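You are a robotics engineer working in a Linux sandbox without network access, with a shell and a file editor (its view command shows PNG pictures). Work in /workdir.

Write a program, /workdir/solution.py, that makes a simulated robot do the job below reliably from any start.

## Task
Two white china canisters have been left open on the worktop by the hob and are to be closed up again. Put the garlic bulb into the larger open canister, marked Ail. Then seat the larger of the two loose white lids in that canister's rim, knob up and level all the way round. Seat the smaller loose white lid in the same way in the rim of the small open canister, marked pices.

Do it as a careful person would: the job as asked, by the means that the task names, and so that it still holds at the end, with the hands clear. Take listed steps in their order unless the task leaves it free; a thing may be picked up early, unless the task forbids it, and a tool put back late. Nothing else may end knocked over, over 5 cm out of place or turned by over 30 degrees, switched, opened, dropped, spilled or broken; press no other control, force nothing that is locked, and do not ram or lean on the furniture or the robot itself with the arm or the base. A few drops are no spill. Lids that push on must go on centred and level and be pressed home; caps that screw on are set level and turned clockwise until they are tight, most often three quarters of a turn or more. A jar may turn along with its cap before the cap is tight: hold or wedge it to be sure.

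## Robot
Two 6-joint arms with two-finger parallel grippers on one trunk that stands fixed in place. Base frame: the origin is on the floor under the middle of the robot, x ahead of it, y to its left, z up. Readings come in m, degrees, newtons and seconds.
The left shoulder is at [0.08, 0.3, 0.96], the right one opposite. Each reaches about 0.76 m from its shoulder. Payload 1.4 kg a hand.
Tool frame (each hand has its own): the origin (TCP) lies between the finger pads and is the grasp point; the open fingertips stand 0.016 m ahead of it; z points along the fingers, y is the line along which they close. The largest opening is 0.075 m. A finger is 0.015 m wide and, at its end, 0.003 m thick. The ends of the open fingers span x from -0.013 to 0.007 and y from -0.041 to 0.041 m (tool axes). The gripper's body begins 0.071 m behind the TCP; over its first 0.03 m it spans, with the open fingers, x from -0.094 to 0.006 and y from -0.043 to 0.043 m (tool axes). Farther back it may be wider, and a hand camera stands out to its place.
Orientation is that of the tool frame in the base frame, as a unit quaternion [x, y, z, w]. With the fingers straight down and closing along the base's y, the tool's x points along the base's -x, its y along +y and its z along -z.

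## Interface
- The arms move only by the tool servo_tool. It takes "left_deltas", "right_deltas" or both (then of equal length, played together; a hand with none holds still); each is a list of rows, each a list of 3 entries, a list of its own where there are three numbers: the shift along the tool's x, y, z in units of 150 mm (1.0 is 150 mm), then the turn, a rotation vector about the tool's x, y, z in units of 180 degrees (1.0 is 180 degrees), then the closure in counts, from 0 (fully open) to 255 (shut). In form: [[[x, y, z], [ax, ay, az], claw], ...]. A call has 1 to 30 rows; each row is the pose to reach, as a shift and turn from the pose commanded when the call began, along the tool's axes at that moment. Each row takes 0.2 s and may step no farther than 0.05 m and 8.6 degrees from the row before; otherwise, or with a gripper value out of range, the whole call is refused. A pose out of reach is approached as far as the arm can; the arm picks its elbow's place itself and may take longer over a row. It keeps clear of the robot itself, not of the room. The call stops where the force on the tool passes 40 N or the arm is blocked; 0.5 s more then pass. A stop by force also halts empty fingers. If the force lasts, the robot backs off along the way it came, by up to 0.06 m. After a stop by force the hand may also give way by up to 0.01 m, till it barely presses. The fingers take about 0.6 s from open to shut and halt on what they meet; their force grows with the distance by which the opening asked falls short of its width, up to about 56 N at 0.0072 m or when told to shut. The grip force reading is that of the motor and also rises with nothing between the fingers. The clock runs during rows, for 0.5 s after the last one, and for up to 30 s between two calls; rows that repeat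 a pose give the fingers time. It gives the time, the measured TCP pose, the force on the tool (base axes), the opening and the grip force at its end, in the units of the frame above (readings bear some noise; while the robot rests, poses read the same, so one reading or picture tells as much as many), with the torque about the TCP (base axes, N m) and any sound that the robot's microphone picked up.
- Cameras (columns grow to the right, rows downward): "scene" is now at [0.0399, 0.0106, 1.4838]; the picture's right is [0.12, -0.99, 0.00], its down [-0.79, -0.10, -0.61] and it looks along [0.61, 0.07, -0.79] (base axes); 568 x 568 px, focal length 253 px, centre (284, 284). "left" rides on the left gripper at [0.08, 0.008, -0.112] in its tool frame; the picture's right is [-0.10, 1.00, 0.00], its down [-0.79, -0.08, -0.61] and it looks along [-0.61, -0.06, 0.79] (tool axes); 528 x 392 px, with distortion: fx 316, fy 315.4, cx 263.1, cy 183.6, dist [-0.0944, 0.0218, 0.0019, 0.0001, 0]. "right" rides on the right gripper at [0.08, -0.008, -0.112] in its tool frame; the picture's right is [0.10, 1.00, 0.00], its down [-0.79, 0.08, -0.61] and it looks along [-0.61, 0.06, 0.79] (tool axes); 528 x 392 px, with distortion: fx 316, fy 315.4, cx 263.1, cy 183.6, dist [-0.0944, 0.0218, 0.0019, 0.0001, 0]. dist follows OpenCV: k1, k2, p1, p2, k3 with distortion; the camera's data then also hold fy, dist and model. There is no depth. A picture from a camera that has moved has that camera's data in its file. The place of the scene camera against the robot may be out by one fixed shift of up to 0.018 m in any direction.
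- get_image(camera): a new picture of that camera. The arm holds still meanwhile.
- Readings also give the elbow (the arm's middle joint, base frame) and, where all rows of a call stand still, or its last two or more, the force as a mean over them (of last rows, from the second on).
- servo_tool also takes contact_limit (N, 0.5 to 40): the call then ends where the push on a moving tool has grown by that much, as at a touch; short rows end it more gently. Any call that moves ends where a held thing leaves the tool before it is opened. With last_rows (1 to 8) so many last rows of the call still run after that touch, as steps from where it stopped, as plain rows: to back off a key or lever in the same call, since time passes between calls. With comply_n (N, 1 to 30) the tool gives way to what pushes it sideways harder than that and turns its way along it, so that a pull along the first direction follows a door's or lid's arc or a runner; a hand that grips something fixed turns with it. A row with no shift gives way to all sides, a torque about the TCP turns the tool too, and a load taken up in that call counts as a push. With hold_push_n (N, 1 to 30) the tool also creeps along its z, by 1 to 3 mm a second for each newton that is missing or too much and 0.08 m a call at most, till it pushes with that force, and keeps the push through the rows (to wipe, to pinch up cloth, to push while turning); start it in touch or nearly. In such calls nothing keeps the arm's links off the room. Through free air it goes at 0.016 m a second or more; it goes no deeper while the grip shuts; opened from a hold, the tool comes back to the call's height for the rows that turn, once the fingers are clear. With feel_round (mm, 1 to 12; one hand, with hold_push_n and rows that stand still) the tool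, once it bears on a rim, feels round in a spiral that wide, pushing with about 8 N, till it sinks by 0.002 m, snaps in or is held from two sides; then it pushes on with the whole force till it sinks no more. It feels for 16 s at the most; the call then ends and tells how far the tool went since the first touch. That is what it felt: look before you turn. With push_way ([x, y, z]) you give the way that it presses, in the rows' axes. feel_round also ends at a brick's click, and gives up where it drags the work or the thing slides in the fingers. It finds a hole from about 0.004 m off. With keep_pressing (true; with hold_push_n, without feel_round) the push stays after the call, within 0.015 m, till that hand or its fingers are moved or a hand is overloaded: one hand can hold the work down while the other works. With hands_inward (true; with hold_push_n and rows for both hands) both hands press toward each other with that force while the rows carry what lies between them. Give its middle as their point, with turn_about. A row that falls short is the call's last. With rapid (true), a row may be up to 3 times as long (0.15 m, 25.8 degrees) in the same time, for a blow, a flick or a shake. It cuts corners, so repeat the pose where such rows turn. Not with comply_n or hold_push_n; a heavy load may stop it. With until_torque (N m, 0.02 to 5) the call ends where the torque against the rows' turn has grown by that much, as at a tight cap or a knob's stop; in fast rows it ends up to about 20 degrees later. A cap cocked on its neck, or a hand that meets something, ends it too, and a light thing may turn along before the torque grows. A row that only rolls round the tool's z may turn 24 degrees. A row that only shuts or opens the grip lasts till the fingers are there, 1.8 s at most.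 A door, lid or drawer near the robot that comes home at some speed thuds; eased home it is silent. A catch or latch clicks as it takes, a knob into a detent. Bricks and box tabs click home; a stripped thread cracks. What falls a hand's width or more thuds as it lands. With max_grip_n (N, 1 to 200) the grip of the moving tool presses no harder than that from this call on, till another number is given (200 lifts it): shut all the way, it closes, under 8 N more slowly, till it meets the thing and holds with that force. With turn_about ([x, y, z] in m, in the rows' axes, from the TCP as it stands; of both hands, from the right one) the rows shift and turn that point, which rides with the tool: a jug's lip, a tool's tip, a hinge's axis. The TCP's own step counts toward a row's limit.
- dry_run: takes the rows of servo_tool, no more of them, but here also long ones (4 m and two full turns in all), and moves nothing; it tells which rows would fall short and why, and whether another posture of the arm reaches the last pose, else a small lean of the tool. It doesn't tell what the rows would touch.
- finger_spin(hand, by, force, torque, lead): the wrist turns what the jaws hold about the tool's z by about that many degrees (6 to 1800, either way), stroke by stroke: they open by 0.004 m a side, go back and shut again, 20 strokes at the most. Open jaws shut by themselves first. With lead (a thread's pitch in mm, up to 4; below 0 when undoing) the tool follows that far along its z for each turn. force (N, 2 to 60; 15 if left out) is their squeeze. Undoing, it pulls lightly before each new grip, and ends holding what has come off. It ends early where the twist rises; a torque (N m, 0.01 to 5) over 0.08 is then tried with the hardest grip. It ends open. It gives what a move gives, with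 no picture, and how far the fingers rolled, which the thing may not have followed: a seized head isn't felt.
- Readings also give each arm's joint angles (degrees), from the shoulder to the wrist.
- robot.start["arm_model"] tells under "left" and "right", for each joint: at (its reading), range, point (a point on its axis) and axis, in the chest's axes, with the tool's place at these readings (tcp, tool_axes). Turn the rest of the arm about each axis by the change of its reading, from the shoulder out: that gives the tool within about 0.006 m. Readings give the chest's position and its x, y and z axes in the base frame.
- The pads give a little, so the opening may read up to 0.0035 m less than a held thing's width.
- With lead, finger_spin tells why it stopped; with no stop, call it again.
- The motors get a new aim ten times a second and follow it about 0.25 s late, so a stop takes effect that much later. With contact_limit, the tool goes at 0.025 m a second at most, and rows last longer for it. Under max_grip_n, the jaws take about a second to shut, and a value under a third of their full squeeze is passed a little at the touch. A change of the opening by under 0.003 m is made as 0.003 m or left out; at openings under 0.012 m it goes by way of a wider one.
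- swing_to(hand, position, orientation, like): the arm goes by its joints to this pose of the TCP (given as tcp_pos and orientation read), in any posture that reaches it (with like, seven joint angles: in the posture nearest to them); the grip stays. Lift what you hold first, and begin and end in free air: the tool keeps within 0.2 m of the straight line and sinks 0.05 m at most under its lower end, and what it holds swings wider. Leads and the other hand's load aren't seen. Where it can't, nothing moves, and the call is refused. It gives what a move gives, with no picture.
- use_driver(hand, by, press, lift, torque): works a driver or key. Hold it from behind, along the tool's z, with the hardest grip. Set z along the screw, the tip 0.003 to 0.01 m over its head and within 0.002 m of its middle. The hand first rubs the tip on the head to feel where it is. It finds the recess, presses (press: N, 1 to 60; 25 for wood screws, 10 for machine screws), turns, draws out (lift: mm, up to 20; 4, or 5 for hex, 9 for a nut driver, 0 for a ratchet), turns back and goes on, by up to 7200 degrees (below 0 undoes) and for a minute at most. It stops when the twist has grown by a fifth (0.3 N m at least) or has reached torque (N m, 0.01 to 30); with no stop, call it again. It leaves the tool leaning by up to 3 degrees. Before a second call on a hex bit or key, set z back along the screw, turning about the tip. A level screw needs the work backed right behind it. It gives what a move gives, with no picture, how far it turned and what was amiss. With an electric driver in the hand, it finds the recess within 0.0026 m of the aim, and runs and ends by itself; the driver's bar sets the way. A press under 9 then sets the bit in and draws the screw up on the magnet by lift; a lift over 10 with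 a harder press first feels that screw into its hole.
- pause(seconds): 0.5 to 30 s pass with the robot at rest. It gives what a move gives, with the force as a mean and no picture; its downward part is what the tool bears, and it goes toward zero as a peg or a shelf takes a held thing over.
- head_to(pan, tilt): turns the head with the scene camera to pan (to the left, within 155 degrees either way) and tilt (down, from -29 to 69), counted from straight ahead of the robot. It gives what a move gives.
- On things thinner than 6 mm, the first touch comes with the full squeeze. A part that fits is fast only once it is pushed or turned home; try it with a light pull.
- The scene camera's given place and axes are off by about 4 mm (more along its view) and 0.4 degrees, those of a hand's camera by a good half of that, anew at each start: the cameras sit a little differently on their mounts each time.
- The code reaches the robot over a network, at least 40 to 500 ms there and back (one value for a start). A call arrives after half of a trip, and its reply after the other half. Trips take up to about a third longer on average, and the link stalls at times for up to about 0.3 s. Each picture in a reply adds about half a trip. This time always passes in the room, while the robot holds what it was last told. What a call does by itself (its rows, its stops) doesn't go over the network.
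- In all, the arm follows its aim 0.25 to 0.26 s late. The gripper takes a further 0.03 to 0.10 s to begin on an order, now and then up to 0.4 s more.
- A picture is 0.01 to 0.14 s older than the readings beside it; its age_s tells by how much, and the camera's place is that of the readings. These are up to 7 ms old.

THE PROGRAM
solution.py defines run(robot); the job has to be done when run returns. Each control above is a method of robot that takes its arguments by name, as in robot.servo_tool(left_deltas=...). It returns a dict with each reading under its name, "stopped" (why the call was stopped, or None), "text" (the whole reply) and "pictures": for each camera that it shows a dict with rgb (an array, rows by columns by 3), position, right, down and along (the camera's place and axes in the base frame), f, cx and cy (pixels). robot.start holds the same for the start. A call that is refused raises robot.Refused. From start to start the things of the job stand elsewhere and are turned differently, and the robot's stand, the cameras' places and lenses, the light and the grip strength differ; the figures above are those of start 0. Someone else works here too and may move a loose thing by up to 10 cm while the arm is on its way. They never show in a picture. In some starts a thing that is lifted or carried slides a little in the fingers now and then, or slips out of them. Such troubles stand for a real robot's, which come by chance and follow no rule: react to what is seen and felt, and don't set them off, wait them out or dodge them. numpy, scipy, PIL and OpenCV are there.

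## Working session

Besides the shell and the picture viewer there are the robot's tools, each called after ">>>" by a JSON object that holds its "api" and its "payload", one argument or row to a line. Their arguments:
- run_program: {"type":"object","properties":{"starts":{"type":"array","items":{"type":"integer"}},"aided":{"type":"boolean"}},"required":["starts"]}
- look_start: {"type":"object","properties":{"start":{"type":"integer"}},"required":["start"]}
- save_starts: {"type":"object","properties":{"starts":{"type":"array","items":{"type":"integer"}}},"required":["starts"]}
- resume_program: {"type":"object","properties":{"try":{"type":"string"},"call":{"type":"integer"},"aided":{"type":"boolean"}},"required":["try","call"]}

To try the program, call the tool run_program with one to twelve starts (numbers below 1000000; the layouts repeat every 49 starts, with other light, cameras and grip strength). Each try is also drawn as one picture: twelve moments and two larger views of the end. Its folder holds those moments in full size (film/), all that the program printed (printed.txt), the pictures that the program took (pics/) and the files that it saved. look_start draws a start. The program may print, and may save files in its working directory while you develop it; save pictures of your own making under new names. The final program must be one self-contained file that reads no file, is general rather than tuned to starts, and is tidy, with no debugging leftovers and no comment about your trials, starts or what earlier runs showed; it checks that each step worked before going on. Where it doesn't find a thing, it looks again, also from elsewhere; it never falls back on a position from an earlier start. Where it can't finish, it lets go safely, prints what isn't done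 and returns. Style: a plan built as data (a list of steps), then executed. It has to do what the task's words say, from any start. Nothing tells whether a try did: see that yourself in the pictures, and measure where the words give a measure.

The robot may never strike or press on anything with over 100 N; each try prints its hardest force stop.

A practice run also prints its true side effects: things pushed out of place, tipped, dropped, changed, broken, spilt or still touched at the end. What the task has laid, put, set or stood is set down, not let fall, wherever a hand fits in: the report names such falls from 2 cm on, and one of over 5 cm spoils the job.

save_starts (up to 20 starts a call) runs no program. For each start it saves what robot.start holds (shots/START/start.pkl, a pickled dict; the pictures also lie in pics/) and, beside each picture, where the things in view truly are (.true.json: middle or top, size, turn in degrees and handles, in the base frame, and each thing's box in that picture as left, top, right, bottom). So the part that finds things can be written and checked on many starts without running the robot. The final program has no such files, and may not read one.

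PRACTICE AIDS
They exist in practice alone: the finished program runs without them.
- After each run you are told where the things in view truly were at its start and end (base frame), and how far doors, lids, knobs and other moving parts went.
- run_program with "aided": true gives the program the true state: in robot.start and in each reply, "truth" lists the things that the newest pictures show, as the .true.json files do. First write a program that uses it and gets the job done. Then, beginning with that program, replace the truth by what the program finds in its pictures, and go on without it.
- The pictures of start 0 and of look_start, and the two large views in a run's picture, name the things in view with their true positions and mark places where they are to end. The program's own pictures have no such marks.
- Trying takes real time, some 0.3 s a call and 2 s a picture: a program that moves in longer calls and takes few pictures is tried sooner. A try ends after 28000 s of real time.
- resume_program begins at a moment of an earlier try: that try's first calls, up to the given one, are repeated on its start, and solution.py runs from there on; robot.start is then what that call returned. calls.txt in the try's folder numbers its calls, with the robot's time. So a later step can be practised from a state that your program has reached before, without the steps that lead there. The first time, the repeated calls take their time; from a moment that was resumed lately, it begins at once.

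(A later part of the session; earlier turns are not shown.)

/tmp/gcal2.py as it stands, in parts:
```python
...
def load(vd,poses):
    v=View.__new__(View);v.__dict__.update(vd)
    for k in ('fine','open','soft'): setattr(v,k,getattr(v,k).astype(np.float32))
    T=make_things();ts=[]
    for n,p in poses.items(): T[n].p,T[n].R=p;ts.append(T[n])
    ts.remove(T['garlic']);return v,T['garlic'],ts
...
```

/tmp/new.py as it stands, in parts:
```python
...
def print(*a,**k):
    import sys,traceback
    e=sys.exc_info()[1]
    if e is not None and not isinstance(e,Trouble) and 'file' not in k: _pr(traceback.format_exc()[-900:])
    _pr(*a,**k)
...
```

>>> {"api": "run_program", "payload": {
  "starts": [994,995,996,997,998,999,1000,1001,1002,1003,1004,1005]
}}

```text
start 994: the program ran to its end; ended at 212 s after 94 calls; force stops 0; side effects: none; picture: runs/045_start994/film.png
truly, at the start (base frame, m): garlic bulb middle [0.678, 0.231, 0.926], turned -165.0 degrees; garlic canister middle [0.58, -0.119, 0.955], turned 48.0 degrees; garlic canister lid middle [0.461, 0.027, 0.918], turned -2.0 degrees; spice canister lid middle [0.536, 0.146, 0.918], turned 143.0 degrees; spice canister middle [0.679, 0.068, 0.944], turned 29.0 degrees; dishwasher program dial middle [0.53, -0.102, 0.777], turned to 0.0 degrees (shut 0.0, open 240.0); dishwasher power button middle [0.494, -0.053, 0.771], slid to -0.0 (shut 0.0, open 0.002)
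truly, at the end (base frame, m): garlic canister middle [0.58, -0.119, 0.955], turned 48.0 degrees; garlic canister lid middle [0.579, -0.119, 1.022], turned -42.0 degrees; spice canister lid middle [0.678, 0.068, 1.0], turned 120.0 degrees; spice canister middle [0.679, 0.068, 0.944], turned 29.0 degrees
truly, parts that move: dishwasher program dial turns from 0 (shut) to 240 (open) degrees: 0 at the start, 0 to 0 on the way, 0 at the end; dishwasher power button slides from 0 (shut) to 2 (open) mm: -0 at the start, -0 to -0 on the way, -0 at the end; dishwasher start button slides from 0 (shut) to 2 (open) mm: -0 at the start, -0 to -0 on the way, -0 at the end

start 995: the program ran to its end; ended at 240 s after 112 calls; force stops 0; side effects: none; picture: runs/045_start995/film.png
truly, at the start (base frame, m): garlic bulb middle [0.669, 0.086, 0.926], turned -113.0 degrees; garlic canister middle [0.505, -0.148, 0.955], turned -87.0 degrees; garlic canister lid middle [0.539, 0.007, 0.918], turned 84.0 degrees; spice canister lid middle [0.41, 0.143, 0.918], turned 159.0 degrees; spice canister middle [0.648, -0.024, 0.944], turned 1.0 degrees; dishwasher start button middle [0.362, -0.377, 0.771], slid to -0.0 (shut 0.0, open 0.002); salt canister middle [0.58, -0.315, 0.955], turned -180.0 degrees; dishwasher program dial middle [0.353, -0.097, 0.777], turned to 0.0 degrees (shut 0.0, open 240.0); salt canister lid middle [0.58, -0.315, 1.022], turned -180.0 degrees; bottle of white wine middle [0.714, -0.355, 1.035], turned 161.0 degrees
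truly, at the end (base frame, m): garlic canister middle [0.505, -0.148, 0.955], turned -87.0 degrees; garlic canister lid middle [0.507, -0.148, 1.022], turned 93.0 degrees; spice canister lid middle [0.647, -0.023, 1.0], turned 94.0 degrees; spice canister middle [0.648, -0.024, 0.944], turned 1.0 degrees; salt canister lid middle [0.58, -0.315, 1.022], turned -180.0 degrees; salt canister middle [0.58, -0.315, 0.955], turned -180.0 degrees; dishwasher program dial middle [0.353, -0.097, 0.777], turned to 0.0 degrees (shut 0.0, open 240.0)
truly, parts that move: dishwasher start button slides from 0 (shut) to 2 (open) mm: -0 at the start, -0 to -0 on the way, -0 at the end; dishwasher program dial turns from 0 (shut) to 240 (open) degrees: 0 at the start, 0 to 0 on the way, 0 at the end
seat the small lid on the small canister: the small lid slipped out of the right hand

start 996: the program ran to its end; ended at 242 s after 98 calls; force stops 0; side effects: none; picture: runs/045_start996/film.png
truly, at the start (base frame, m): garlic bulb middle [0.485, 0.228, 0.926], turned 34.0 degrees; garlic canister middle [0.638, -0.191, 0.955], turned 135.0 degrees; garlic canister lid middle [0.501, -0.062, 0.918], turned -150.0 degrees; spice canister lid middle [0.519, 0.14, 0.918], turned 47.0 degrees; spice canister middle [0.6, 0.046, 0.944], turned 105.0 degrees; dishwasher program dial middle [0.459, -0.102, 0.777], turned to 0.0 degrees (shut 0.0, open 240.0); dishwasher power button middle [0.423, -0.053, 0.771], slid to -0.0 (shut 0.0, open 0.002); dishwasher start button middle [0.664, -0.294, 0.771], slid to -0.0 (shut 0.0, open 0.002)
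truly, at the end (base frame, m): garlic canister middle [0.638, -0.191, 0.955], turned 135.0 degrees; garlic canister lid middle [0.637, -0.192, 1.022], turned -135.0 degrees; spice canister lid middle [0.6, 0.047, 1.0], turned 14.0 degrees; spice canister middle [0.6, 0.046, 0.944], turned 105.0 degrees
truly, parts that move: dishwasher program dial turns from 0 (shut) to 240 (open) degrees: 0 at the start, 0 to 0 on the way, 0 at the end; dishwasher power button slides from 0 (shut) to 2 (open) mm: -0 at the start, -0 to -0 on the way, -0 at the end; dishwasher start button slides from 0 (shut) to 2 (open) mm: -0 at the start, -0 to -0 on the way, -0 at the end

start 997: the program ran to its end; ended at 292 s after 114 calls; force stops 0; side effects: none; picture: runs/045_start997/film.png
truly, at the start (base frame, m): garlic bulb middle [0.592, 0.245, 0.926], turned 8.0 degrees; garlic canister middle [0.675, -0.139, 0.955], turned 142.0 degrees; garlic canister lid middle [0.502, -0.076, 0.918], turned 62.0 degrees; spice canister lid middle [0.542, 0.119, 0.918], turned 144.0 degrees; spice canister middle [0.673, 0.091, 0.944], turned -85.0 degrees; dishwasher program dial middle [0.459, -0.102, 0.777], turned to 0.0 degrees (shut 0.0, open 240.0); dishwasher power button middle [0.423, -0.053, 0.771], slid to -0.0 (shut 0.0, open 0.002); dishwasher start button middle [0.664, -0.294, 0.771], slid to -0.0 (shut 0.0, open 0.002)
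truly, at the end (base frame, m): garlic canister middle [0.675, -0.139, 0.955], turned 142.0 degrees; garlic canister lid middle [0.673, -0.14, 1.022], turned 51.0 degrees; spice canister lid middle [0.672, 0.092, 1.0], turned -172.0 degrees; spice canister middle [0.673, 0.091, 0.944], turned -85.0 degrees
truly, parts that move: dishwasher program dial turns from 0 (shut) to 240 (open) degrees: 0 at the start, 0 to 0 on the way, 0 at the end; dishwasher power button slides from 0 (shut) to 2 (open) mm: -0 at the start, -0 to -0 on the way, -0 at the end; dishwasher start button slides from 0 (shut) to 2 (open) mm: -0 at the start, -0 to -0 on the way, -0 at the end
seat the large lid on the large canister: the right hand doesn't see the large lid where it was

start 998: the program ran to its end; ended at 213 s after 96 calls; force stops 0; side effects: none; picture: runs/045_start998/film.png
truly, at the start (base frame, m): garlic bulb middle [0.49, 0.228, 0.926], turned -153.0 degrees; garlic canister middle [0.574, -0.027, 0.955], turned -68.0 degrees; garlic canister lid middle [0.445, 0.049, 0.918], turned -45.0 degrees; spice canister lid middle [0.383, 0.14, 0.918], turned -179.0 degrees; spice canister middle [0.602, 0.148, 0.944], turned 84.0 degrees; dishwasher program dial middle [0.459, -0.102, 0.777], turned to 0.0 degrees (shut 0.0, open 240.0); dishwasher power button middle [0.423, -0.053, 0.771], slid to -0.0 (shut 0.0, open 0.002); salt canister middle [0.75, -0.071, 0.955], turned -135.0 degrees; salt canister lid middle [0.75, -0.071, 1.022], turned -135.0 degrees
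truly, at the end (base frame, m): garlic canister middle [0.574, -0.027, 0.955], turned -68.0 degrees; garlic canister lid middle [0.574, -0.027, 1.022], turned -68.0 degrees; spice canister lid middle [0.601, 0.149, 1.0], turned 174.0 degrees; spice canister middle [0.602, 0.148, 0.944], turned 84.0 degrees
truly, parts that move: dishwasher program dial turns from 0 (shut) to 240 (open) degrees: 0 at the start, 0 to 0 on the way, 0 at the end; dishwasher power button slides from 0 (shut) to 2 (open) mm: -0 at the start, -0 to -0 on the way, -0 at the end; dishwasher start button slides from 0 (shut) to 2 (open) mm: -0 at the start, -0 to -0 on the way, -0 at the end
seat the small lid on the small canister: the left hand doesn't see the small lid where it was

start 999: the program ran to its end; ended at 323 s after 144 calls; force stops 0; side effects: none; picture: runs/045_start999/film.png
truly, at the start (base frame, m): garlic bulb middle [0.73, 0.19, 0.926], turned -93.0 degrees; garlic canister middle [0.752, -0.131, 0.955], turned 61.0 degrees; garlic canister lid middle [0.512, -0.1, 0.918], turned -64.0 degrees; spice canister lid middle [0.556, 0.045, 0.918], turned -165.0 degrees; spice canister middle [0.682, -0.008, 0.944], turned 23.0 degrees; dishwasher program dial middle [0.601, -0.243, 0.777], turned to 0.0 degrees (shut 0.0, open 240.0)
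truly, at the end (base frame, m): garlic bulb middle [0.762, -0.125, 0.93], turned -139.0 degrees; garlic canister middle [0.752, -0.131, 0.955], turned 61.0 degrees; garlic canister lid middle [0.751, -0.133, 1.022], turned -122.0 degrees; spice canister lid middle [0.685, -0.008, 1.0], turned -158.0 degrees; spice canister middle [0.682, -0.008, 0.944], turned 23.0 degrees
truly, parts that move: dishwasher program dial turns from 0 (shut) to 240 (open) degrees: 0 at the start, 0 to 0 on the way, 0 at the end; dishwasher power button slides from 0 (shut) to 2 (open) mm: -0 at the start, -0 to -0 on the way, -0 at the end
seat the large lid on the large canister: the right hand doesn't get into place at the large canister

start 1000: the program ran to its end; ended at 204 s after 99 calls; force stops 0; side effects: none; picture: runs/045_start1000/film.png
truly, at the start (base frame, m): garlic bulb middle [0.692, 0.318, 0.926], turned -13.0 degrees; garlic canister middle [0.695, 0.021, 0.955], turned 147.0 degrees; garlic canister lid middle [0.477, -0.003, 0.918], turned -136.0 degrees; spice canister lid middle [0.444, 0.112, 0.918], turned -30.0 degrees; spice canister middle [0.609, 0.156, 0.944], turned 160.0 degrees; dishwasher program dial middle [0.53, -0.102, 0.777], turned to 0.0 degrees (shut 0.0, open 240.0); dishwasher power button middle [0.494, -0.053, 0.771], slid to -0.0 (shut 0.0, open 0.002)
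truly, at the end (base frame, m): garlic canister middle [0.695, 0.02, 0.955], turned 147.0 degrees; garlic canister lid middle [0.695, 0.02, 1.022], turned -127.0 degrees; spice canister lid middle [0.608, 0.157, 1.0], turned -22.0 degrees; spice canister middle [0.609, 0.156, 0.944], turned 160.0 degrees
truly, parts that move: dishwasher program dial turns from 0 (shut) to 240 (open) degrees: 0 at the start, 0 to 0 on the way, 0 at the end; dishwasher power button slides from 0 (shut) to 2 (open) mm: -0 at the start, -0 to -0 on the way, -0 at the end; dishwasher start button slides from 0 (shut) to 2 (open) mm: -0 at the start, -0 to -0 on the way, -0 at the end

start 1001: the program ran to its end; ended at 231 s after 102 calls; force stops 0; side effects: none; picture: runs/045_start1001/film.png
truly, at the start (base frame, m): garlic bulb middle [0.718, 0.258, 0.926], turned -160.0 degrees; garlic canister middle [0.677, -0.006, 0.955], turned -38.0 degrees; garlic canister lid middle [0.489, 0.019, 0.918], turned -48.0 degrees; spice canister lid middle [0.461, 0.17, 0.918], turned 38.0 degrees; spice canister middle [0.602, 0.098, 0.944], turned 47.0 degrees; dishwasher program dial middle [0.53, -0.102, 0.777], turned to 0.0 degrees (shut 0.0, open 240.0); dishwasher power button middle [0.494, -0.053, 0.771], slid to -0.0 (shut 0.0, open 0.002)
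truly, at the end (base frame, m): garlic canister middle [0.677, -0.006, 0.955], turned -38.0 degrees; garlic canister lid middle [0.677, -0.007, 1.022], turned -38.0 degrees; spice canister lid middle [0.603, 0.097, 1.0], turned 47.0 degrees; spice canister middle [0.602, 0.098, 0.944], turned 47.0 degrees
truly, parts that move: dishwasher program dial turns from 0 (shut) to 240 (open) degrees: 0 at the start, 0 to 0 on the way, 0 at the end; dishwasher power button slides from 0 (shut) to 2 (open) mm: -0 at the start, -0 to -0 on the way, -0 at the end; dishwasher start button slides from 0 (shut) to 2 (open) mm: -0 at the start, -0 to -0 on the way, -0 at the end
seat the large lid on the large canister: the large lid slipped out of the right hand

start 1002: the program ran to its end; ended at 246 s after 96 calls; force stops 0; side effects: none; picture: runs/045_start1002/film.png
truly, at the start (base frame, m): garlic bulb middle [0.658, 0.402, 0.926], turned -120.0 degrees; garlic canister middle [0.588, -0.172, 0.955], turned 8.0 degrees; garlic canister lid middle [0.461, -0.013, 0.918], turned 167.0 degrees; spice canister lid middle [0.364, 0.11, 0.918], turned 66.0 degrees; spice canister middle [0.595, 0.146, 0.944], turned 95.0 degrees; dishwasher program dial middle [0.459, -0.102, 0.777], turned to 0.0 degrees (shut 0.0, open 240.0); dishwasher power button middle [0.423, -0.053, 0.771], slid to -0.0 (shut 0.0, open 0.002); dishwasher start button middle [0.664, -0.294, 0.771], slid to -0.0 (shut 0.0, open 0.002)
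truly, at the end (base frame, m): garlic canister middle [0.588, -0.172, 0.955], turned 8.0 degrees; garlic canister lid middle [0.589, -0.171, 1.022], turned -172.0 degrees; spice canister lid middle [0.595, 0.146, 1.0], turned 95.0 degrees; spice canister middle [0.595, 0.146, 0.944], turned 95.0 degrees
truly, parts that move: dishwasher program dial turns from 0 (shut) to 240 (open) degrees: 0 at the start, 0 to 0 on the way, 0 at the end; dishwasher power button slides from 0 (shut) to 2 (open) mm: -0 at the start, -0 to -0 on the way, -0 at the end; dishwasher start button slides from 0 (shut) to 2 (open) mm: -0 at the start, -0 to -0 on the way, -0 at the end; oven temperature dial turns from 0 (shut) to 260 (open) degrees: 0 at the start, 0 to 0 on the way, 0 at the end
seat the large lid on the large canister: the right hand doesn't see the large lid where it was

start 1003: the program ran to its end; ended at 241 s after 99 calls; force stops 0; side effects: none; picture: runs/045_start1003/film.png
truly, at the start (base frame, m): garlic bulb middle [0.646, 0.33, 0.926], turned -165.0 degrees; garlic canister middle [0.67, -0.101, 0.955], turned 116.0 degrees; garlic canister lid middle [0.588, 0.033, 0.918], turned 58.0 degrees; spice canister lid middle [0.435, 0.101, 0.918], turned -128.0 degrees; spice canister middle [0.662, 0.16, 0.944], turned -17.0 degrees; dishwasher program dial middle [0.53, -0.031, 0.777], turned to 0.0 degrees (shut 0.0, open 240.0); dishwasher power button middle [0.494, 0.017, 0.771], slid to -0.0 (shut 0.0, open 0.002)
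truly, at the end (base frame, m): garlic canister middle [0.67, -0.101, 0.955], turned 116.0 degrees; garlic canister lid middle [0.67, -0.103, 1.022], turned 26.0 degrees; spice canister lid middle [0.662, 0.161, 1.0], turned -106.0 degrees; spice canister middle [0.662, 0.16, 0.944], turned -17.0 degrees
truly, parts that move: dishwasher program dial turns from 0 (shut) to 240 (open) degrees: 0 at the start, 0 to 0 on the way, 0 at the end; dishwasher power button slides from 0 (shut) to 2 (open) mm: -0 at the start, -0 to -0 on the way, -0 at the end; dishwasher start button slides from 0 (shut) to 2 (open) mm: -0 at the start, -0 to -0 on the way, -0 at the end

start 1004: the program ran to its end; ended at 260 s after 109 calls; force stops 0; side effects: none; picture: runs/045_start1004/film.png
truly, at the start (base frame, m): garlic bulb middle [0.71, 0.288, 0.926], turned -54.0 degrees; garlic canister middle [0.72, -0.076, 0.955], turned 41.0 degrees; garlic canister lid middle [0.495, 0.034, 0.918], turned -166.0 degrees; spice canister lid middle [0.555, 0.169, 0.918], turned 11.0 degrees; spice canister middle [0.738, 0.095, 0.944], turned -53.0 degrees; dishwasher program dial middle [0.53, -0.102, 0.777], turned to 0.0 degrees (shut 0.0, open 240.0); dishwasher power button middle [0.494, -0.053, 0.771], slid to -0.0 (shut 0.0, open 0.002); dishwasher start button middle [0.734, -0.294, 0.771], slid to -0.0 (shut 0.0, open 0.002)
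truly, at the end (base frame, m): garlic canister middle [0.72, -0.076, 0.955], turned 41.0 degrees; garlic canister lid middle [0.721, -0.076, 1.022], turned -138.0 degrees; spice canister lid middle [0.735, 0.097, 1.0], turned 36.0 degrees; spice canister middle [0.737, 0.095, 0.944], turned -53.0 degrees
truly, parts that move: dishwasher program dial turns from 0 (shut) to 240 (open) degrees: 0 at the start, 0 to 0 on the way, 0 at the end; dishwasher power button slides from 0 (shut) to 2 (open) mm: -0 at the start, -0 to -0 on the way, -0 at the end; dishwasher start button slides from 0 (shut) to 2 (open) mm: -0 at the start, -0 to -0 on the way, -0 at the end
seat the large lid on the large canister: the right hand doesn't see the large lid where it was

start 1005: the program ran to its end; ended at 225 s after 100 calls; force stops 0; side effects: none; picture: runs/045_start1005/film.png
truly, at the start (base frame, m): garlic bulb middle [0.514, 0.299, 0.926], turned 36.0 degrees; garlic canister middle [0.641, -0.05, 0.955], turned -104.0 degrees; garlic canister lid middle [0.482, 0.027, 0.918], turned -93.0 degrees; spice canister lid middle [0.423, 0.202, 0.918], turned -120.0 degrees; spice canister middle [0.682, 0.18, 0.944], turned 154.0 degrees; dishwasher program dial middle [0.495, -0.067, 0.777], turned to 0.0 degrees (shut 0.0, open 240.0); dishwasher start button middle [0.699, -0.258, 0.771], slid to -0.0 (shut 0.0, open 0.002); salt canister middle [0.797, -0.122, 0.955], turned -135.0 degrees
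truly, at the end (base frame, m): garlic canister middle [0.641, -0.05, 0.955], turned -104.0 degrees; garlic canister lid middle [0.641, -0.051, 1.022], turned -104.0 degrees; spice canister lid middle [0.68, 0.18, 1.0], turned -120.0 degrees; spice canister middle [0.682, 0.18, 0.944], turned 154.0 degrees
truly, parts that move: dishwasher program dial turns from 0 (shut) to 240 (open) degrees: 0 at the start, 0 to 0 on the way, 0 at the end; dishwasher start button slides from 0 (shut) to 2 (open) mm: -0 at the start, -0 to -0 on the way, -0 at the end; dishwasher power button slides from 0 (shut) to 2 (open) mm: -0 at the start, -0 to -0 on the way, -0 at the end
```

```bash
cd /workdir; cmp solution.py dev_bak3/solution_final_045.py && echo same; ls runs | tail -13 | tr '\n' ' '; ls runs/045_start995 runs/045_start995/film; for d in runs/045_*; do echo "$d: $(cat $d/printed.txt | tr '\n' '|')"; done; python3 - <<'E'
from PIL import Image
print(Image.open('/workdir/runs/045_start995/film.png').size)
E
```

```text
same
044_start8 045_start1000 045_start1001 045_start1002 045_start1003 045_start1004 045_start1005 045_start994 045_start995 045_start996 045_start997 045_start998 045_start999 runs/045_start995:
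calls.txt
film
film.png
pics
printed.txt
solution.py

runs/045_start995/film:
00_0s.png
01_18s.png
02_40s.png
03_60s.png
04_84s.png
05_99s.png
06_111s.png
07_133s.png
08_150s.png
09_182s.png
10_205s.png
11_240s.png
runs/045_start1000: 
runs/045_start1001: seat the large lid on the large canister: the large lid slipped out of the right hand|
runs/045_start1002: seat the large lid on the large canister: the right hand doesn't see the large lid where it was|
runs/045_start1003: 
runs/045_start1004: seat the large lid on the large canister: the right hand doesn't see the large lid where it was|
runs/045_start1005: 
runs/045_start994: 
runs/045_start995: seat the small lid on the small canister: the small lid slipped out of the right hand|
runs/045_start996: 
runs/045_start997: seat the large lid on the large canister: the right hand doesn't see the large lid where it was|
runs/045_start998: seat the small lid on the small canister: the left hand doesn't see the small lid where it was|
runs/045_start999: seat the large lid on the large canister: the right hand doesn't get into place at the large canister|
(1280, 1000)
```

View /workdir/runs/045_start995/film.png

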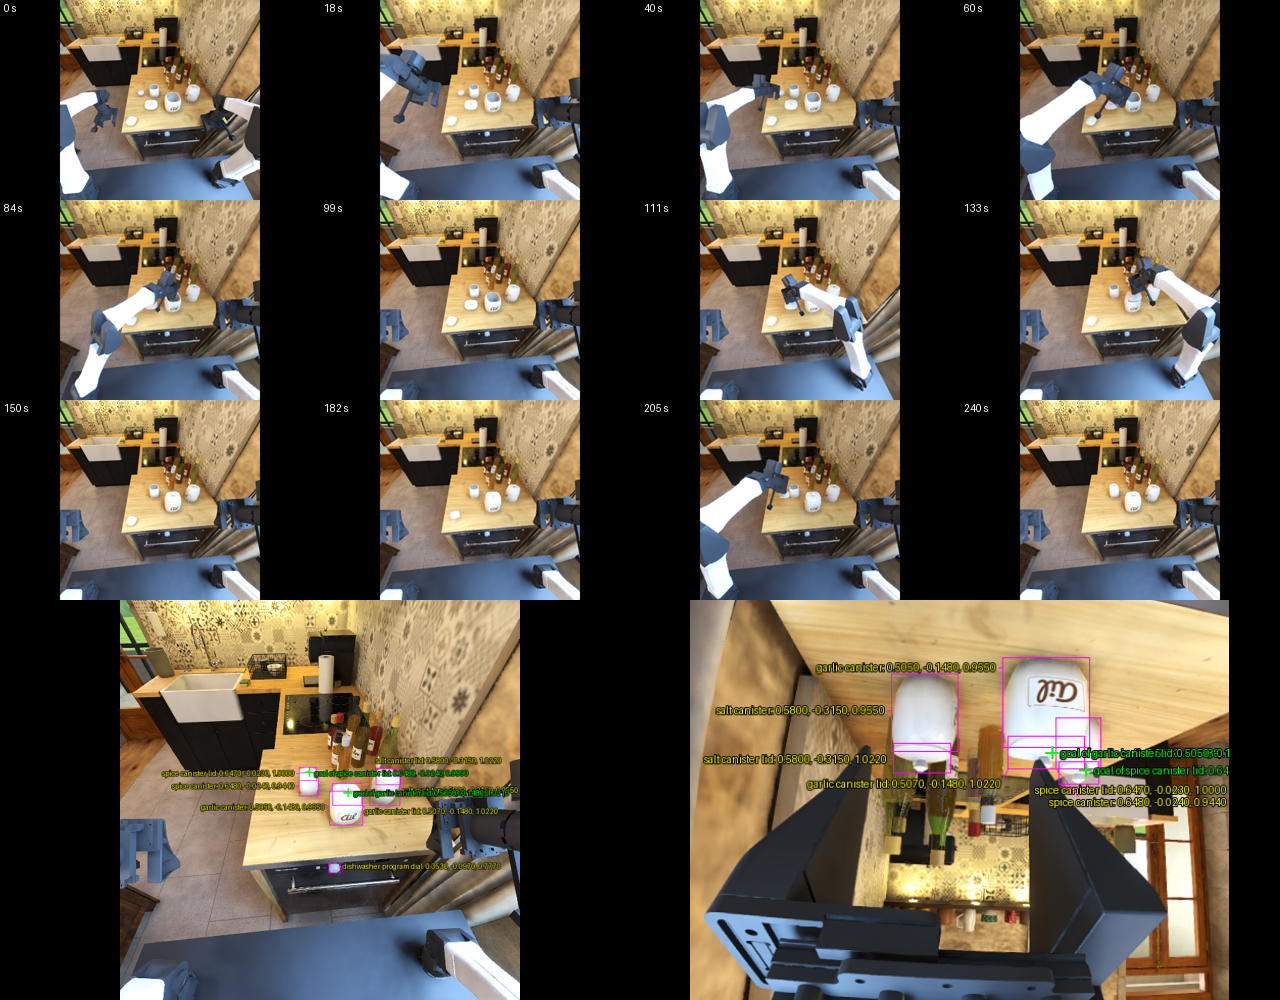

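```bash
cd /workdir; sed -n 20,34p runs/045_start995/calls.txt | cut -c1-170; ls runs/045_start995/pics | grep png | head -20 | tr '\n' ' '
```

```text
20 53.4 s get_image
21 59.8 s servo_tool
22 59.9 s get_image
23 68.4 s servo_tool
24 69.8 s servo_tool
25 70.0 s get_image
26 75.4 s servo_tool
27 75.5 s get_image
28 78.0 s servo_tool
29 79.4 s servo_tool
30 83.7 s servo_tool
31 88.3 s servo_tool
32 95.2 s servo_tool
33 98.0 s servo_tool
34 98.2 s get_image
000_left.png 000_right.png 000_scene.png 004_scene.png 007_left.png 011_right.png 016_left.png 018_left.png 021_left.png 023_left.png 027_left.png 030_left.png 034_left.png 037_left.png 046_scene.png 047_scene.png 050_right.png 052_right.png 057_right.png 061_right.png 
```

```bash
cd /workdir; cat > /tmp/e/proof.py <<'E'
import sys,glob,json,os,numpy as np,cv2
from PIL import Image
rows=[]
def head(f,jf):
    d=json.load(open(jf));im=np.array(Image.open(f).convert('RGB'));q=np.array([d['right'],d['down'],d['along']])@(np.array([.6,.04,.93])-d['position'])
    u,v=(q[:2]/q[2]*d['f']+(d['cx'],d['cy'])).astype(int);return cv2.resize(im[v-65:v+65,u-120:u+120],(277,150))
for d in sorted(glob.glob('/workdir/runs/'+sys.argv[1]+'_*'),key=lambda d:int(d.split('start')[-1])):
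    P=sorted(glob.glob(d+'/pics/*.png'));k=next(i for i in range(4,len(P)-1) if 'scene' in P[i] and 'scene' in P[i+1])
    hand=cv2.resize(np.array(Image.open(P[k-1]).convert('RGB'))[::-1,::-1][120:].copy(),(277,150));cv2.putText(hand,d.split('start')[-1],(3,16),0,.6,(255,0,0),2)
    last=[p for p in P if 'scene' not in p][-1];last=cv2.resize(np.array(Image.open(last).convert('RGB'))[::-1,::-1][120:].copy(),(277,150))
    rows.append(np.hstack([hand,head(P[k],P[k][:-3]+'json'),last]))
while len(rows)%2: rows.append(rows[0]*0)
h=len(rows)//2
cv2.imwrite('/tmp/m4.png',np.hstack([np.vstack(rows[:h]),np.vstack(rows[h:])])[...,::-1])
E
python3 /tmp/e/proof.py 045
```

```text
(no output)
```

View /tmp/m4.png

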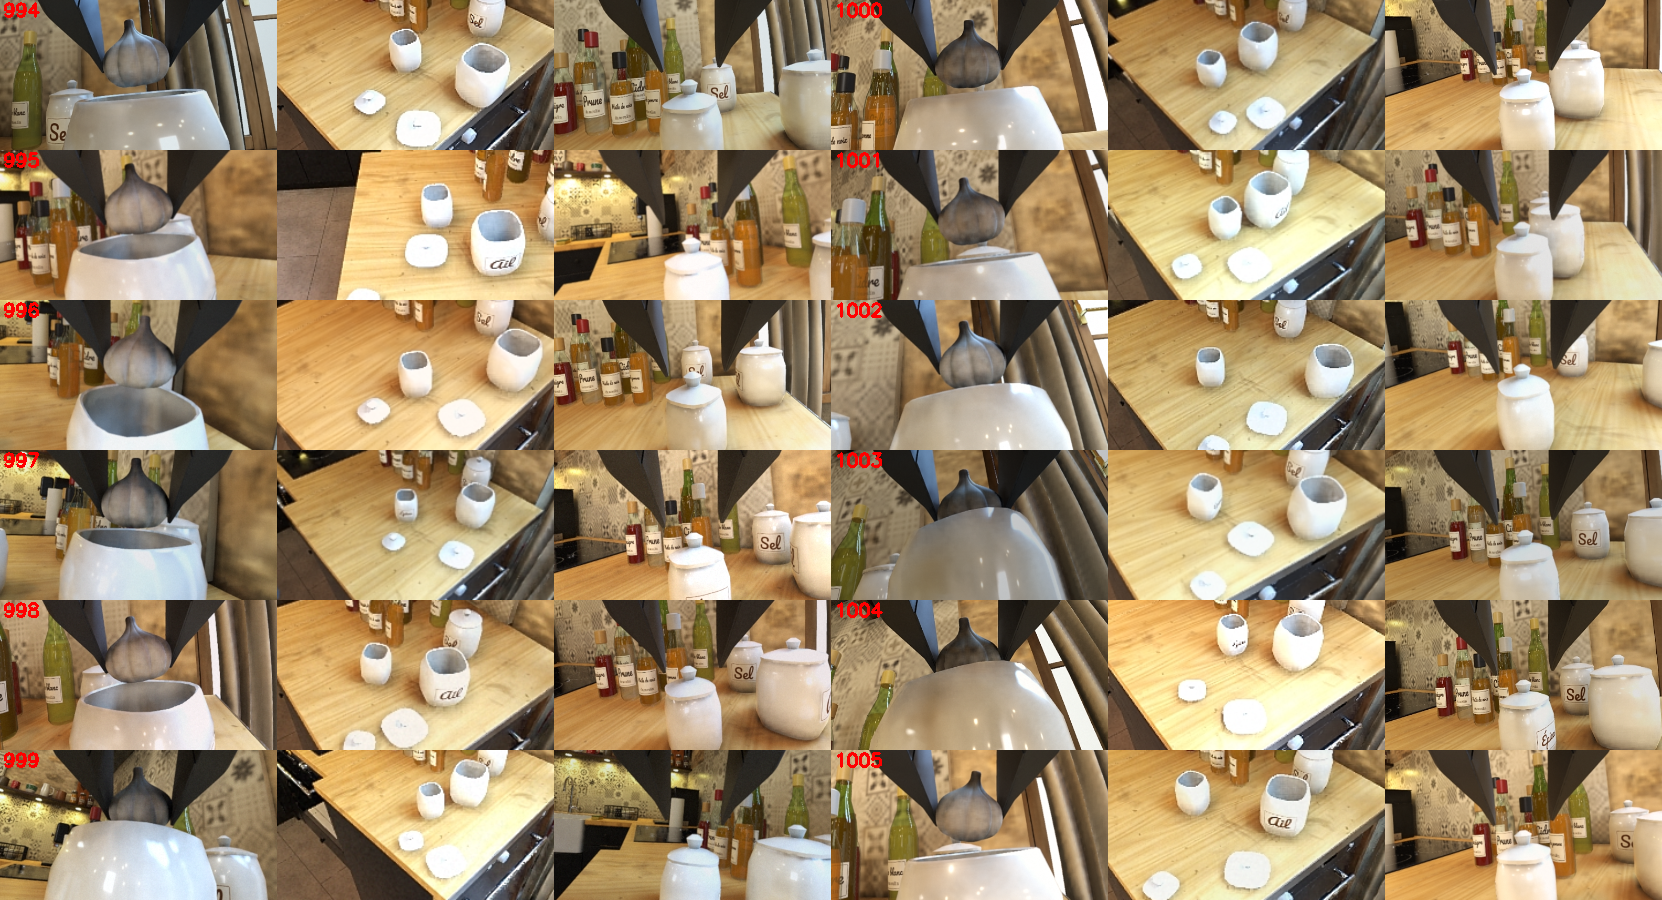

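>>> {"api": "run_program", "payload": {
  "starts": [1006,1007,1008,1009,1010,1011,1012,1013,1014,1015,1016,1017]
}}

```text
start 1006: the program ran to its end; ended at 209 s after 91 calls; force stops 0; side effects: none; picture: runs/046_start1006/film.png
truly, at the start (base frame, m): garlic bulb middle [0.542, 0.315, 0.926], turned -122.0 degrees; garlic canister middle [0.528, -0.122, 0.955], turned 144.0 degrees; garlic canister lid middle [0.448, -0.009, 0.918], turned 48.0 degrees; spice canister lid middle [0.391, 0.186, 0.918], turned 175.0 degrees; spice canister middle [0.619, 0.046, 0.944], turned 158.0 degrees; dishwasher program dial middle [0.459, -0.102, 0.777], turned to 0.0 degrees (shut 0.0, open 240.0); dishwasher power button middle [0.423, -0.053, 0.771], slid to -0.0 (shut 0.0, open 0.002); dishwasher start button middle [0.664, -0.294, 0.771], slid to -0.0 (shut 0.0, open 0.002); salt canister middle [0.77, -0.091, 0.955], turned -135.0 degrees; salt canister lid middle [0.77, -0.091, 1.022], turned -135.0 degrees
truly, at the end (base frame, m): garlic canister middle [0.528, -0.122, 0.955], turned 144.0 degrees; garlic canister lid middle [0.526, -0.123, 1.022], turned 54.0 degrees; spice canister lid middle [0.617, 0.048, 1.0], turned 160.0 degrees; spice canister middle [0.619, 0.046, 0.944], turned 158.0 degrees
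truly, parts that move: dishwasher program dial turns from 0 (shut) to 240 (open) degrees: 0 at the start, 0 to 0 on the way, 0 at the end; dishwasher power button slides from 0 (shut) to 2 (open) mm: -0 at the start, -0 to -0 on the way, -0 at the end; dishwasher start button slides from 0 (shut) to 2 (open) mm: -0 at the start, -0 to -0 on the way, -0 at the end

start 1007: the program ran to its end; ended at 310 s after 120 calls; force stops 0; side effects: none; picture: runs/046_start1007/film.png
truly, at the start (base frame, m): garlic bulb middle [0.758, 0.106, 0.926], turned 149.0 degrees; garlic canister middle [0.605, -0.164, 0.955], turned -170.0 degrees; garlic canister lid middle [0.524, 0.105, 0.918], turned 174.0 degrees; spice canister lid middle [0.538, 0.209, 0.918], turned 170.0 degrees; spice canister middle [0.734, -0.027, 0.944], turned -163.0 degrees; dishwasher start button middle [0.512, -0.327, 0.771], slid to -0.0 (shut 0.0, open 0.002); salt canister middle [0.673, -0.3, 0.955], turned -180.0 degrees; dishwasher program dial middle [0.503, -0.047, 0.777], turned to 0.0 degrees (shut 0.0, open 240.0); salt canister lid middle [0.673, -0.3, 1.022], turned -180.0 degrees; dishwasher power button middle [0.512, 0.013, 0.771], slid to -0.0 (shut 0.0, open 0.002); bottle of white wine middle [0.807, -0.34, 1.035], turned 161.0 degrees; bottle of apple juice middle [0.808, -0.162, 1.0], turned 151.0 degrees
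truly, at the end (base frame, m): garlic canister middle [0.605, -0.164, 0.955], turned -170.0 degrees; garlic canister lid middle [0.605, -0.164, 1.022], turned -170.0 degrees; spice canister lid middle [0.731, -0.027, 1.0], turned -165.0 degrees; spice canister middle [0.734, -0.027, 0.944], turned -163.0 degrees; salt canister lid middle [0.673, -0.3, 1.022], turned -180.0 degrees
truly, parts that move: dishwasher start button slides from 0 (shut) to 2 (open) mm: -0 at the start, -0 to -0 on the way, -0 at the end; dishwasher program dial turns from 0 (shut) to 240 (open) degrees: 0 at the start, 0 to 0 on the way, 0 at the end; dishwasher power button slides from 0 (shut) to 2 (open) mm: -0 at the start, -0 to -0 on the way, -0 at the end

start 1008: the program ran to its end; ended at 290 s after 119 calls; force stops 0; side effects: none; picture: runs/046_start1008/film.png
truly, at the start (base frame, m): garlic bulb middle [0.663, 0.38, 0.926], turned 156.0 degrees; garlic canister middle [0.651, -0.15, 0.955], turned 84.0 degrees; garlic canister lid middle [0.547, 0.09, 0.918], turned -49.0 degrees; spice canister lid middle [0.43, 0.173, 0.918], turned 123.0 degrees; spice canister middle [0.695, 0.066, 0.944], turned 146.0 degrees; dishwasher program dial middle [0.459, -0.102, 0.777], turned to 0.0 degrees (shut 0.0, open 240.0); dishwasher power button middle [0.423, -0.053, 0.771], slid to -0.0 (shut 0.0, open 0.002); dishwasher start button middle [0.664, -0.294, 0.771], slid to -0.0 (shut 0.0, open 0.002)
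truly, at the end (base frame, m): garlic canister middle [0.651, -0.15, 0.955], turned 84.0 degrees; garlic canister lid middle [0.651, -0.15, 1.022], turned -97.0 degrees; spice canister lid middle [0.693, 0.068, 1.0], turned 143.0 degrees; spice canister middle [0.695, 0.066, 0.944], turned 146.0 degrees
truly, parts that move: dishwasher program dial turns from 0 (shut) to 240 (open) degrees: 0 at the start, 0 to 0 on the way, 0 at the end; dishwasher power button slides from 0 (shut) to 2 (open) mm: -0 at the start, -0 to -0 on the way, -0 at the end; dishwasher start button slides from 0 (shut) to 2 (open) mm: -0 at the start, -0 to -0 on the way, -0 at the end; oven temperature dial turns from 0 (shut) to 260 (open) degrees: 0 at the start, 0 to 0 on the way, 0 at the end; hob four zone key slides from 0 (shut) to 2 (open) mm: -0 at the start, -0 to -0 on the way, -0 at the end
seat the large lid on the large canister: the right hand doesn't see the large lid where it was

start 1009: the program ran to its end; ended at 284 s after 113 calls; force stops 0; side effects: none; picture: runs/046_start1009/film.png
truly, at the start (base frame, m): garlic bulb middle [0.574, 0.259, 0.926], turned -136.0 degrees; garlic canister middle [0.648, -0.146, 0.955], turned -154.0 degrees; garlic canister lid middle [0.472, -0.054, 0.918], turned 172.0 degrees; spice canister lid middle [0.48, 0.145, 0.918], turned -153.0 degrees; spice canister middle [0.669, 0.119, 0.944], turned 152.0 degrees; dishwasher program dial middle [0.459, -0.102, 0.777], turned to 0.0 degrees (shut 0.0, open 240.0); dishwasher power button middle [0.423, -0.053, 0.771], slid to -0.0 (shut 0.0, open 0.002); dishwasher start button middle [0.664, -0.294, 0.771], slid to -0.0 (shut 0.0, open 0.002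)
truly, at the end (base frame, m): garlic canister middle [0.648, -0.146, 0.955], turned -154.0 degrees; garlic canister lid middle [0.648, -0.146, 1.022], turned 116.0 degrees; spice canister lid middle [0.668, 0.119, 1.0], turned -120.0 degrees; spice canister middle [0.669, 0.119, 0.944], turned 152.0 degrees
truly, parts that move: dishwasher program dial turns from 0 (shut) to 240 (open) degrees: 0 at the start, 0 to 0 on the way, 0 at the end; dishwasher power button slides from 0 (shut) to 2 (open) mm: -0 at the start, -0 to -0 on the way, -0 at the end; dishwasher start button slides from 0 (shut) to 2 (open) mm: -0 at the start, -0 to -0 on the way, -0 at the end

start 1010: the program ran to its end; ended at 191 s after 90 calls; force stops 0; side effects: none; picture: runs/046_start1010/film.png
truly, at the start (base frame, m): garlic bulb middle [0.552, 0.269, 0.926], turned 90.0 degrees; garlic canister middle [0.621, -0.154, 0.955], turned -78.0 degrees; garlic canister lid middle [0.533, -0.038, 0.918], turned -45.0 degrees; spice canister lid middle [0.467, 0.047, 0.918], turned -21.0 degrees; spice canister middle [0.585, 0.099, 0.944], turned -3.0 degrees; dishwasher program dial middle [0.459, -0.102, 0.777], turned to 0.0 degrees (shut 0.0, open 240.0); dishwasher power button middle [0.423, -0.053, 0.771], slid to -0.0 (shut 0.0, open 0.002); dishwasher start button middle [0.664, -0.294, 0.771], slid to -0.0 (shut 0.0, open 0.002)
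truly, at the end (base frame, m): garlic canister middle [0.621, -0.154, 0.955], turned -77.0 degrees; garlic canister lid middle [0.62, -0.154, 1.022], turned -77.0 degrees; spice canister lid middle [0.585, 0.099, 1.0], turned -3.0 degrees; spice canister middle [0.585, 0.099, 0.944], turned -3.0 degrees
truly, parts that move: dishwasher program dial turns from 0 (shut) to 240 (open) degrees: 0 at the start, 0 to 0 on the way, 0 at the end; dishwasher power button slides from 0 (shut) to 2 (open) mm: -0 at the start, -0 to -0 on the way, -0 at the end; dishwasher start button slides from 0 (shut) to 2 (open) mm: -0 at the start, -0 to -0 on the way, -0 at the end

start 1011: the program ran to its end; ended at 339 s after 143 calls; force stops 0; side effects: none; picture: runs/046_start1011/film.png
truly, at the start (base frame, m): garlic bulb middle [0.706, 0.4, 0.926], turned 0.0 degrees; garlic canister middle [0.725, -0.136, 0.955], turned -66.0 degrees; garlic canister lid middle [0.504, -0.04, 0.918], turned 122.0 degrees; spice canister lid middle [0.53, 0.194, 0.918], turned 171.0 degrees; spice canister middle [0.694, 0.141, 0.944], turned 50.0 degrees; dishwasher program dial middle [0.495, -0.067, 0.777], turned to 0.0 degrees (shut 0.0, open 240.0); dishwasher power button middle [0.459, -0.018, 0.771], slid to -0.0 (shut 0.0, open 0.002); dishwasher start button middle [0.699, -0.258, 0.771], slid to -0.0 (shut 0.0, open 0.002)
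truly, at the end (base frame, m): garlic canister middle [0.725, -0.136, 0.955], turned -66.0 degrees; garlic canister lid middle [0.724, -0.137, 1.022], turned 113.0 degrees; spice canister lid middle [0.694, 0.142, 1.0], turned 139.0 degrees; spice canister middle [0.694, 0.141, 0.944], turned 50.0 degrees
truly, parts that move: dishwasher program dial turns from 0 (shut) to 240 (open) degrees: 0 at the start, 0 to 0 on the way, 0 at the end; dishwasher power button slides from 0 (shut) to 2 (open) mm: -0 at the start, -0 to -0 on the way, -0 at the end; dishwasher start button slides from 0 (shut) to 2 (open) mm: -0 at the start, -0 to -0 on the way, -0 at the end; oven temperature dial turns from 0 (shut) to 260 (open) degrees: 0 at the start, 0 to 0 on the way, 0 at the end
seat the small lid on the small canister: the small lid isn't seated true

start 1012: the program ran to its end; ended at 301 s after 118 calls; force stops 0; side effects: none; picture: runs/046_start1012/film.png
truly, at the start (base frame, m): garlic bulb middle [0.733, 0.178, 0.926], turned -121.0 degrees; garlic canister middle [0.634, -0.177, 0.955], turned 133.0 degrees; garlic canister lid middle [0.536, -0.064, 0.918], turned 160.0 degrees; spice canister lid middle [0.377, 0.11, 0.918], turned 51.0 degrees; spice canister middle [0.682, -0.005, 0.944], turned -113.0 degrees; dishwasher program dial middle [0.53, -0.102, 0.777], turned to 0.0 degrees (shut 0.0, open 240.0); dishwasher power button middle [0.494, -0.053, 0.771], slid to -0.0 (shut 0.0, open 0.002); salt canister middle [0.819, -0.171, 0.955], turned -135.0 degrees
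truly, at the end (base frame, m): garlic bulb middle [0.631, -0.179, 0.93], turned -165.0 degrees; garlic canister middle [0.634, -0.177, 0.955], turned 133.0 degrees; garlic canister lid middle [0.634, -0.177, 1.022], turned 133.0 degrees; spice canister lid middle [0.681, -0.007, 1.0], turned 70.0 degrees; spice canister middle [0.682, -0.005, 0.944], turned -112.0 degrees
truly, parts that move: dishwasher program dial turns from 0 (shut) to 240 (open) degrees: 0 at the start, 0 to 0 on the way, 0 at the end; dishwasher power button slides from 0 (shut) to 2 (open) mm: -0 at the start, -0 to -0 on the way, -0 at the end; dishwasher start button slides from 0 (shut) to 2 (open) mm: -0 at the start, -0 to -0 on the way, -0 at the end
put the garlic into the large canister: the left hand doesn't reach the garlic that way

start 1013: the program ran to its end; ended at 213 s after 97 calls; force stops 0; side effects: none; picture: runs/046_start1013/film.png
truly, at the start (base frame, m): garlic bulb middle [0.583, 0.119, 0.926], turned -1.0 degrees; garlic canister middle [0.541, -0.153, 0.955], turned 0.0 degrees; garlic canister lid middle [0.521, 0.002, 0.918], turned -75.0 degrees; spice canister lid middle [0.381, 0.11, 0.918], turned -123.0 degrees; spice canister middle [0.647, 0.024, 0.944], turned 75.0 degrees; dishwasher start button middle [0.362, -0.377, 0.771], slid to -0.0 (shut 0.0, open 0.002); salt canister middle [0.58, -0.318, 0.955], turned -180.0 degrees; dishwasher program dial middle [0.353, -0.097, 0.777], turned to 0.0 degrees (shut 0.0, open 240.0); salt canister lid middle [0.58, -0.318, 1.022], turned -180.0 degrees; bottle of white wine middle [0.714, -0.358, 1.035], turned 161.0 degrees
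truly, at the end (base frame, m): garlic canister middle [0.541, -0.153, 0.955], turned 0.0 degrees; garlic canister lid middle [0.54, -0.153, 1.022], turned -91.0 degrees; spice canister lid middle [0.644, 0.025, 1.0], turned -104.0 degrees; spice canister middle [0.647, 0.024, 0.944], turned 75.0 degrees; salt canister lid middle [0.58, -0.318, 1.022], turned -180.0 degrees; salt canister middle [0.58, -0.318, 0.955], turned -180.0 degrees; dishwasher program dial middle [0.353, -0.097, 0.777], turned to 0.0 degrees (shut 0.0, open 240.0)
truly, parts that move: dishwasher start button slides from 0 (shut) to 2 (open) mm: -0 at the start, -0 to -0 on the way, -0 at the end; dishwasher program dial turns from 0 (shut) to 240 (open) degrees: 0 at the start, 0 to 0 on the way, 0 at the end; dishwasher power button slides from 0 (shut) to 2 (open) mm: -0 at the start, -0 to -0 on the way, -0 at the end
seat the large lid on the large canister: the right hand doesn't see the large lid where it was

start 1014: the program ran to its end; ended at 293 s after 114 calls; force stops 0; side effects: none; picture: runs/046_start1014/film.png
truly, at the start (base frame, m): garlic bulb middle [0.758, 0.056, 0.926], turned 88.0 degrees; garlic canister middle [0.6, -0.193, 0.955], turned -104.0 degrees; garlic canister lid middle [0.475, -0.003, 0.918], turned 23.0 degrees; spice canister lid middle [0.387, 0.156, 0.918], turned 66.0 degrees; spice canister middle [0.625, -0.007, 0.944], turned -143.0 degrees; dishwasher start button middle [0.362, -0.377, 0.771], slid to -0.0 (shut 0.0, open 0.002); dishwasher program dial middle [0.353, -0.097, 0.777], turned to 0.0 degrees (shut 0.0, open 240.0); salt canister middle [0.629, -0.35, 0.955], turned -180.0 degrees; salt canister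 lid middle [0.629, -0.35, 1.022], turned -180.0 degrees
truly, at the end (base frame, m): garlic bulb middle [0.599, -0.191, 0.93], turned 42.0 degrees; garlic canister middle [0.6, -0.193, 0.955], turned -104.0 degrees; garlic canister lid middle [0.599, -0.192, 1.022], turned -14.0 degrees; spice canister lid middle [0.623, -0.007, 1.0], turned 39.0 degrees; spice canister middle [0.625, -0.008, 0.944], turned -143.0 degrees; salt canister lid middle [0.629, -0.35, 1.022], turned -180.0 degrees; dishwasher program dial middle [0.353, -0.097, 0.777], turned to 0.0 degrees (shut 0.0, open 240.0); salt canister middle [0.629, -0.35, 0.955], turned -180.0 degrees
truly, parts that move: dishwasher start button slides from 0 (shut) to 2 (open) mm: -0 at the start, -0 to -0 on the way, -0 at the end; dishwasher program dial turns from 0 (shut) to 240 (open) degrees: 0 at the start, 0 to 0 on the way, 0 at the end

start 1015: the program ran to its end; ended at 196 s after 86 calls; force stops 0; side effects: none; picture: runs/046_start1015/film.png
truly, at the start (base frame, m): garlic bulb middle [0.609, 0.344, 0.926], turned -172.0 degrees; garlic canister middle [0.595, -0.059, 0.955], turned -20.0 degrees; garlic canister lid middle [0.499, 0.093, 0.918], turned -37.0 degrees; spice canister lid middle [0.424, 0.224, 0.918], turned -72.0 degrees; spice canister middle [0.653, 0.18, 0.944], turned -131.0 degrees; dishwasher program dial middle [0.459, -0.031, 0.777], turned to 0.0 degrees (shut 0.0, open 240.0); dishwasher start button middle [0.664, -0.223, 0.771], slid to -0.0 (shut 0.0, open 0.002); salt canister middle [0.748, -0.1, 0.955], turned -135.0 degrees; salt canister lid middle [0.748, -0.1, 1.022], turned -135.0 degrees
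truly, at the end (base frame, m): garlic canister middle [0.595, -0.059, 0.955], turned -20.0 degrees; garlic canister lid middle [0.595, -0.062, 1.022], turned -20.0 degrees; spice canister lid middle [0.652, 0.18, 1.0], turned -38.0 degrees; spice canister middle [0.653, 0.18, 0.944], turned -131.0 degrees
truly, parts that move: dishwasher program dial turns from 0 (shut) to 240 (open) degrees: 0 at the start, 0 to 0 on the way, 0 at the end; dishwasher start button slides from 0 (shut) to 2 (open) mm: -0 at the start, -0 to -0 on the way, -0 at the end; dishwasher power button slides from 0 (shut) to 2 (open) mm: -0 at the start, -0 to -0 on the way, -0 at the end

start 1016: the program ran to its end; ended at 291 s after 124 calls; force stops 0; side effects: none; picture: runs/046_start1016/film.png
truly, at the start (base frame, m): garlic bulb middle [0.73, 0.291, 0.926], turned 137.0 degrees; garlic canister middle [0.655, -0.177, 0.955], turned -84.0 degrees; garlic canister lid middle [0.566, -0.037, 0.918], turned 79.0 degrees; spice canister lid middle [0.428, 0.025, 0.918], turned -176.0 degrees; spice canister middle [0.677, 0.119, 0.944], turned 15.0 degrees; dishwasher program dial middle [0.601, -0.173, 0.777], turned to 0.0 degrees (shut 0.0, open 240.0)
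truly, at the end (base frame, m): garlic canister middle [0.655, -0.177, 0.955], turned -84.0 degrees; garlic canister lid middle [0.656, -0.178, 1.022], turned 102.0 degrees; spice canister lid middle [0.678, 0.119, 1.0], turned -165.0 degrees; spice canister middle [0.677, 0.119, 0.944], turned 15.0 degrees
truly, parts that move: dishwasher program dial turns from 0 (shut) to 240 (open) degrees: 0 at the start, 0 to 0 on the way, 0 at the end; dishwasher power button slides from 0 (shut) to 2 (open) mm: -0 at the start, -0 to -0 on the way, -0 at the end
seat the small lid on the small canister: the left hand doesn't see the small lid where it was

start 1017: the program ran to its end; ended at 208 s after 86 calls; force stops 0; side effects: none; picture: runs/046_start1017/film.png
truly, at the start (base frame, m): garlic bulb middle [0.67, 0.286, 0.926], turned -147.0 degrees; garlic canister middle [0.573, -0.136, 0.955], turned 129.0 degrees; garlic canister lid middle [0.46, -0.027, 0.918], turned 119.0 degrees; spice canister lid middle [0.397, 0.119, 0.918], turned 106.0 degrees; spice canister middle [0.545, 0.094, 0.944], turned -36.0 degrees; dishwasher program dial middle [0.459, -0.102, 0.777], turned to 0.0 degrees (shut 0.0, open 240.0); dishwasher power button middle [0.423, -0.053, 0.771], slid to -0.0 (shut 0.0, open 0.002); dishwasher start button middle [0.664, -0.294, 0.771], slid to -0.0 (shut 0.0, open 0.002); salt canister middle [0.776, -0.144, 0.955], turned -135.0 degrees; salt canister lid middle [0.776, -0.144, 1.022], turned -135.0 degrees
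truly, at the end (base frame, m): garlic canister middle [0.573, -0.136, 0.955], turned 129.0 degrees; garlic canister lid middle [0.573, -0.137, 1.022], turned 130.0 degrees; spice canister lid middle [0.545, 0.094, 1.0], turned 145.0 degrees; spice canister middle [0.545, 0.094, 0.944], turned -36.0 degrees
truly, parts that move: dishwasher program dial turns from 0 (shut) to 240 (open) degrees: 0 at the start, 0 to 0 on the way, 0 at the end; dishwasher power button slides from 0 (shut) to 2 (open) mm: -0 at the start, -0 to -0 on the way, -0 at the end; dishwasher start button slides from 0 (shut) to 2 (open) mm: -0 at the start, -0 to -0 on the way, -0 at the end
```

```bash
cd /workdir; cmp solution.py dev_bak3/solution_final_045.py && echo same; ls runs | tail -2; python3 /tmp/e/proof.py 046
```

```text
same
046_start1016
046_start1017
```

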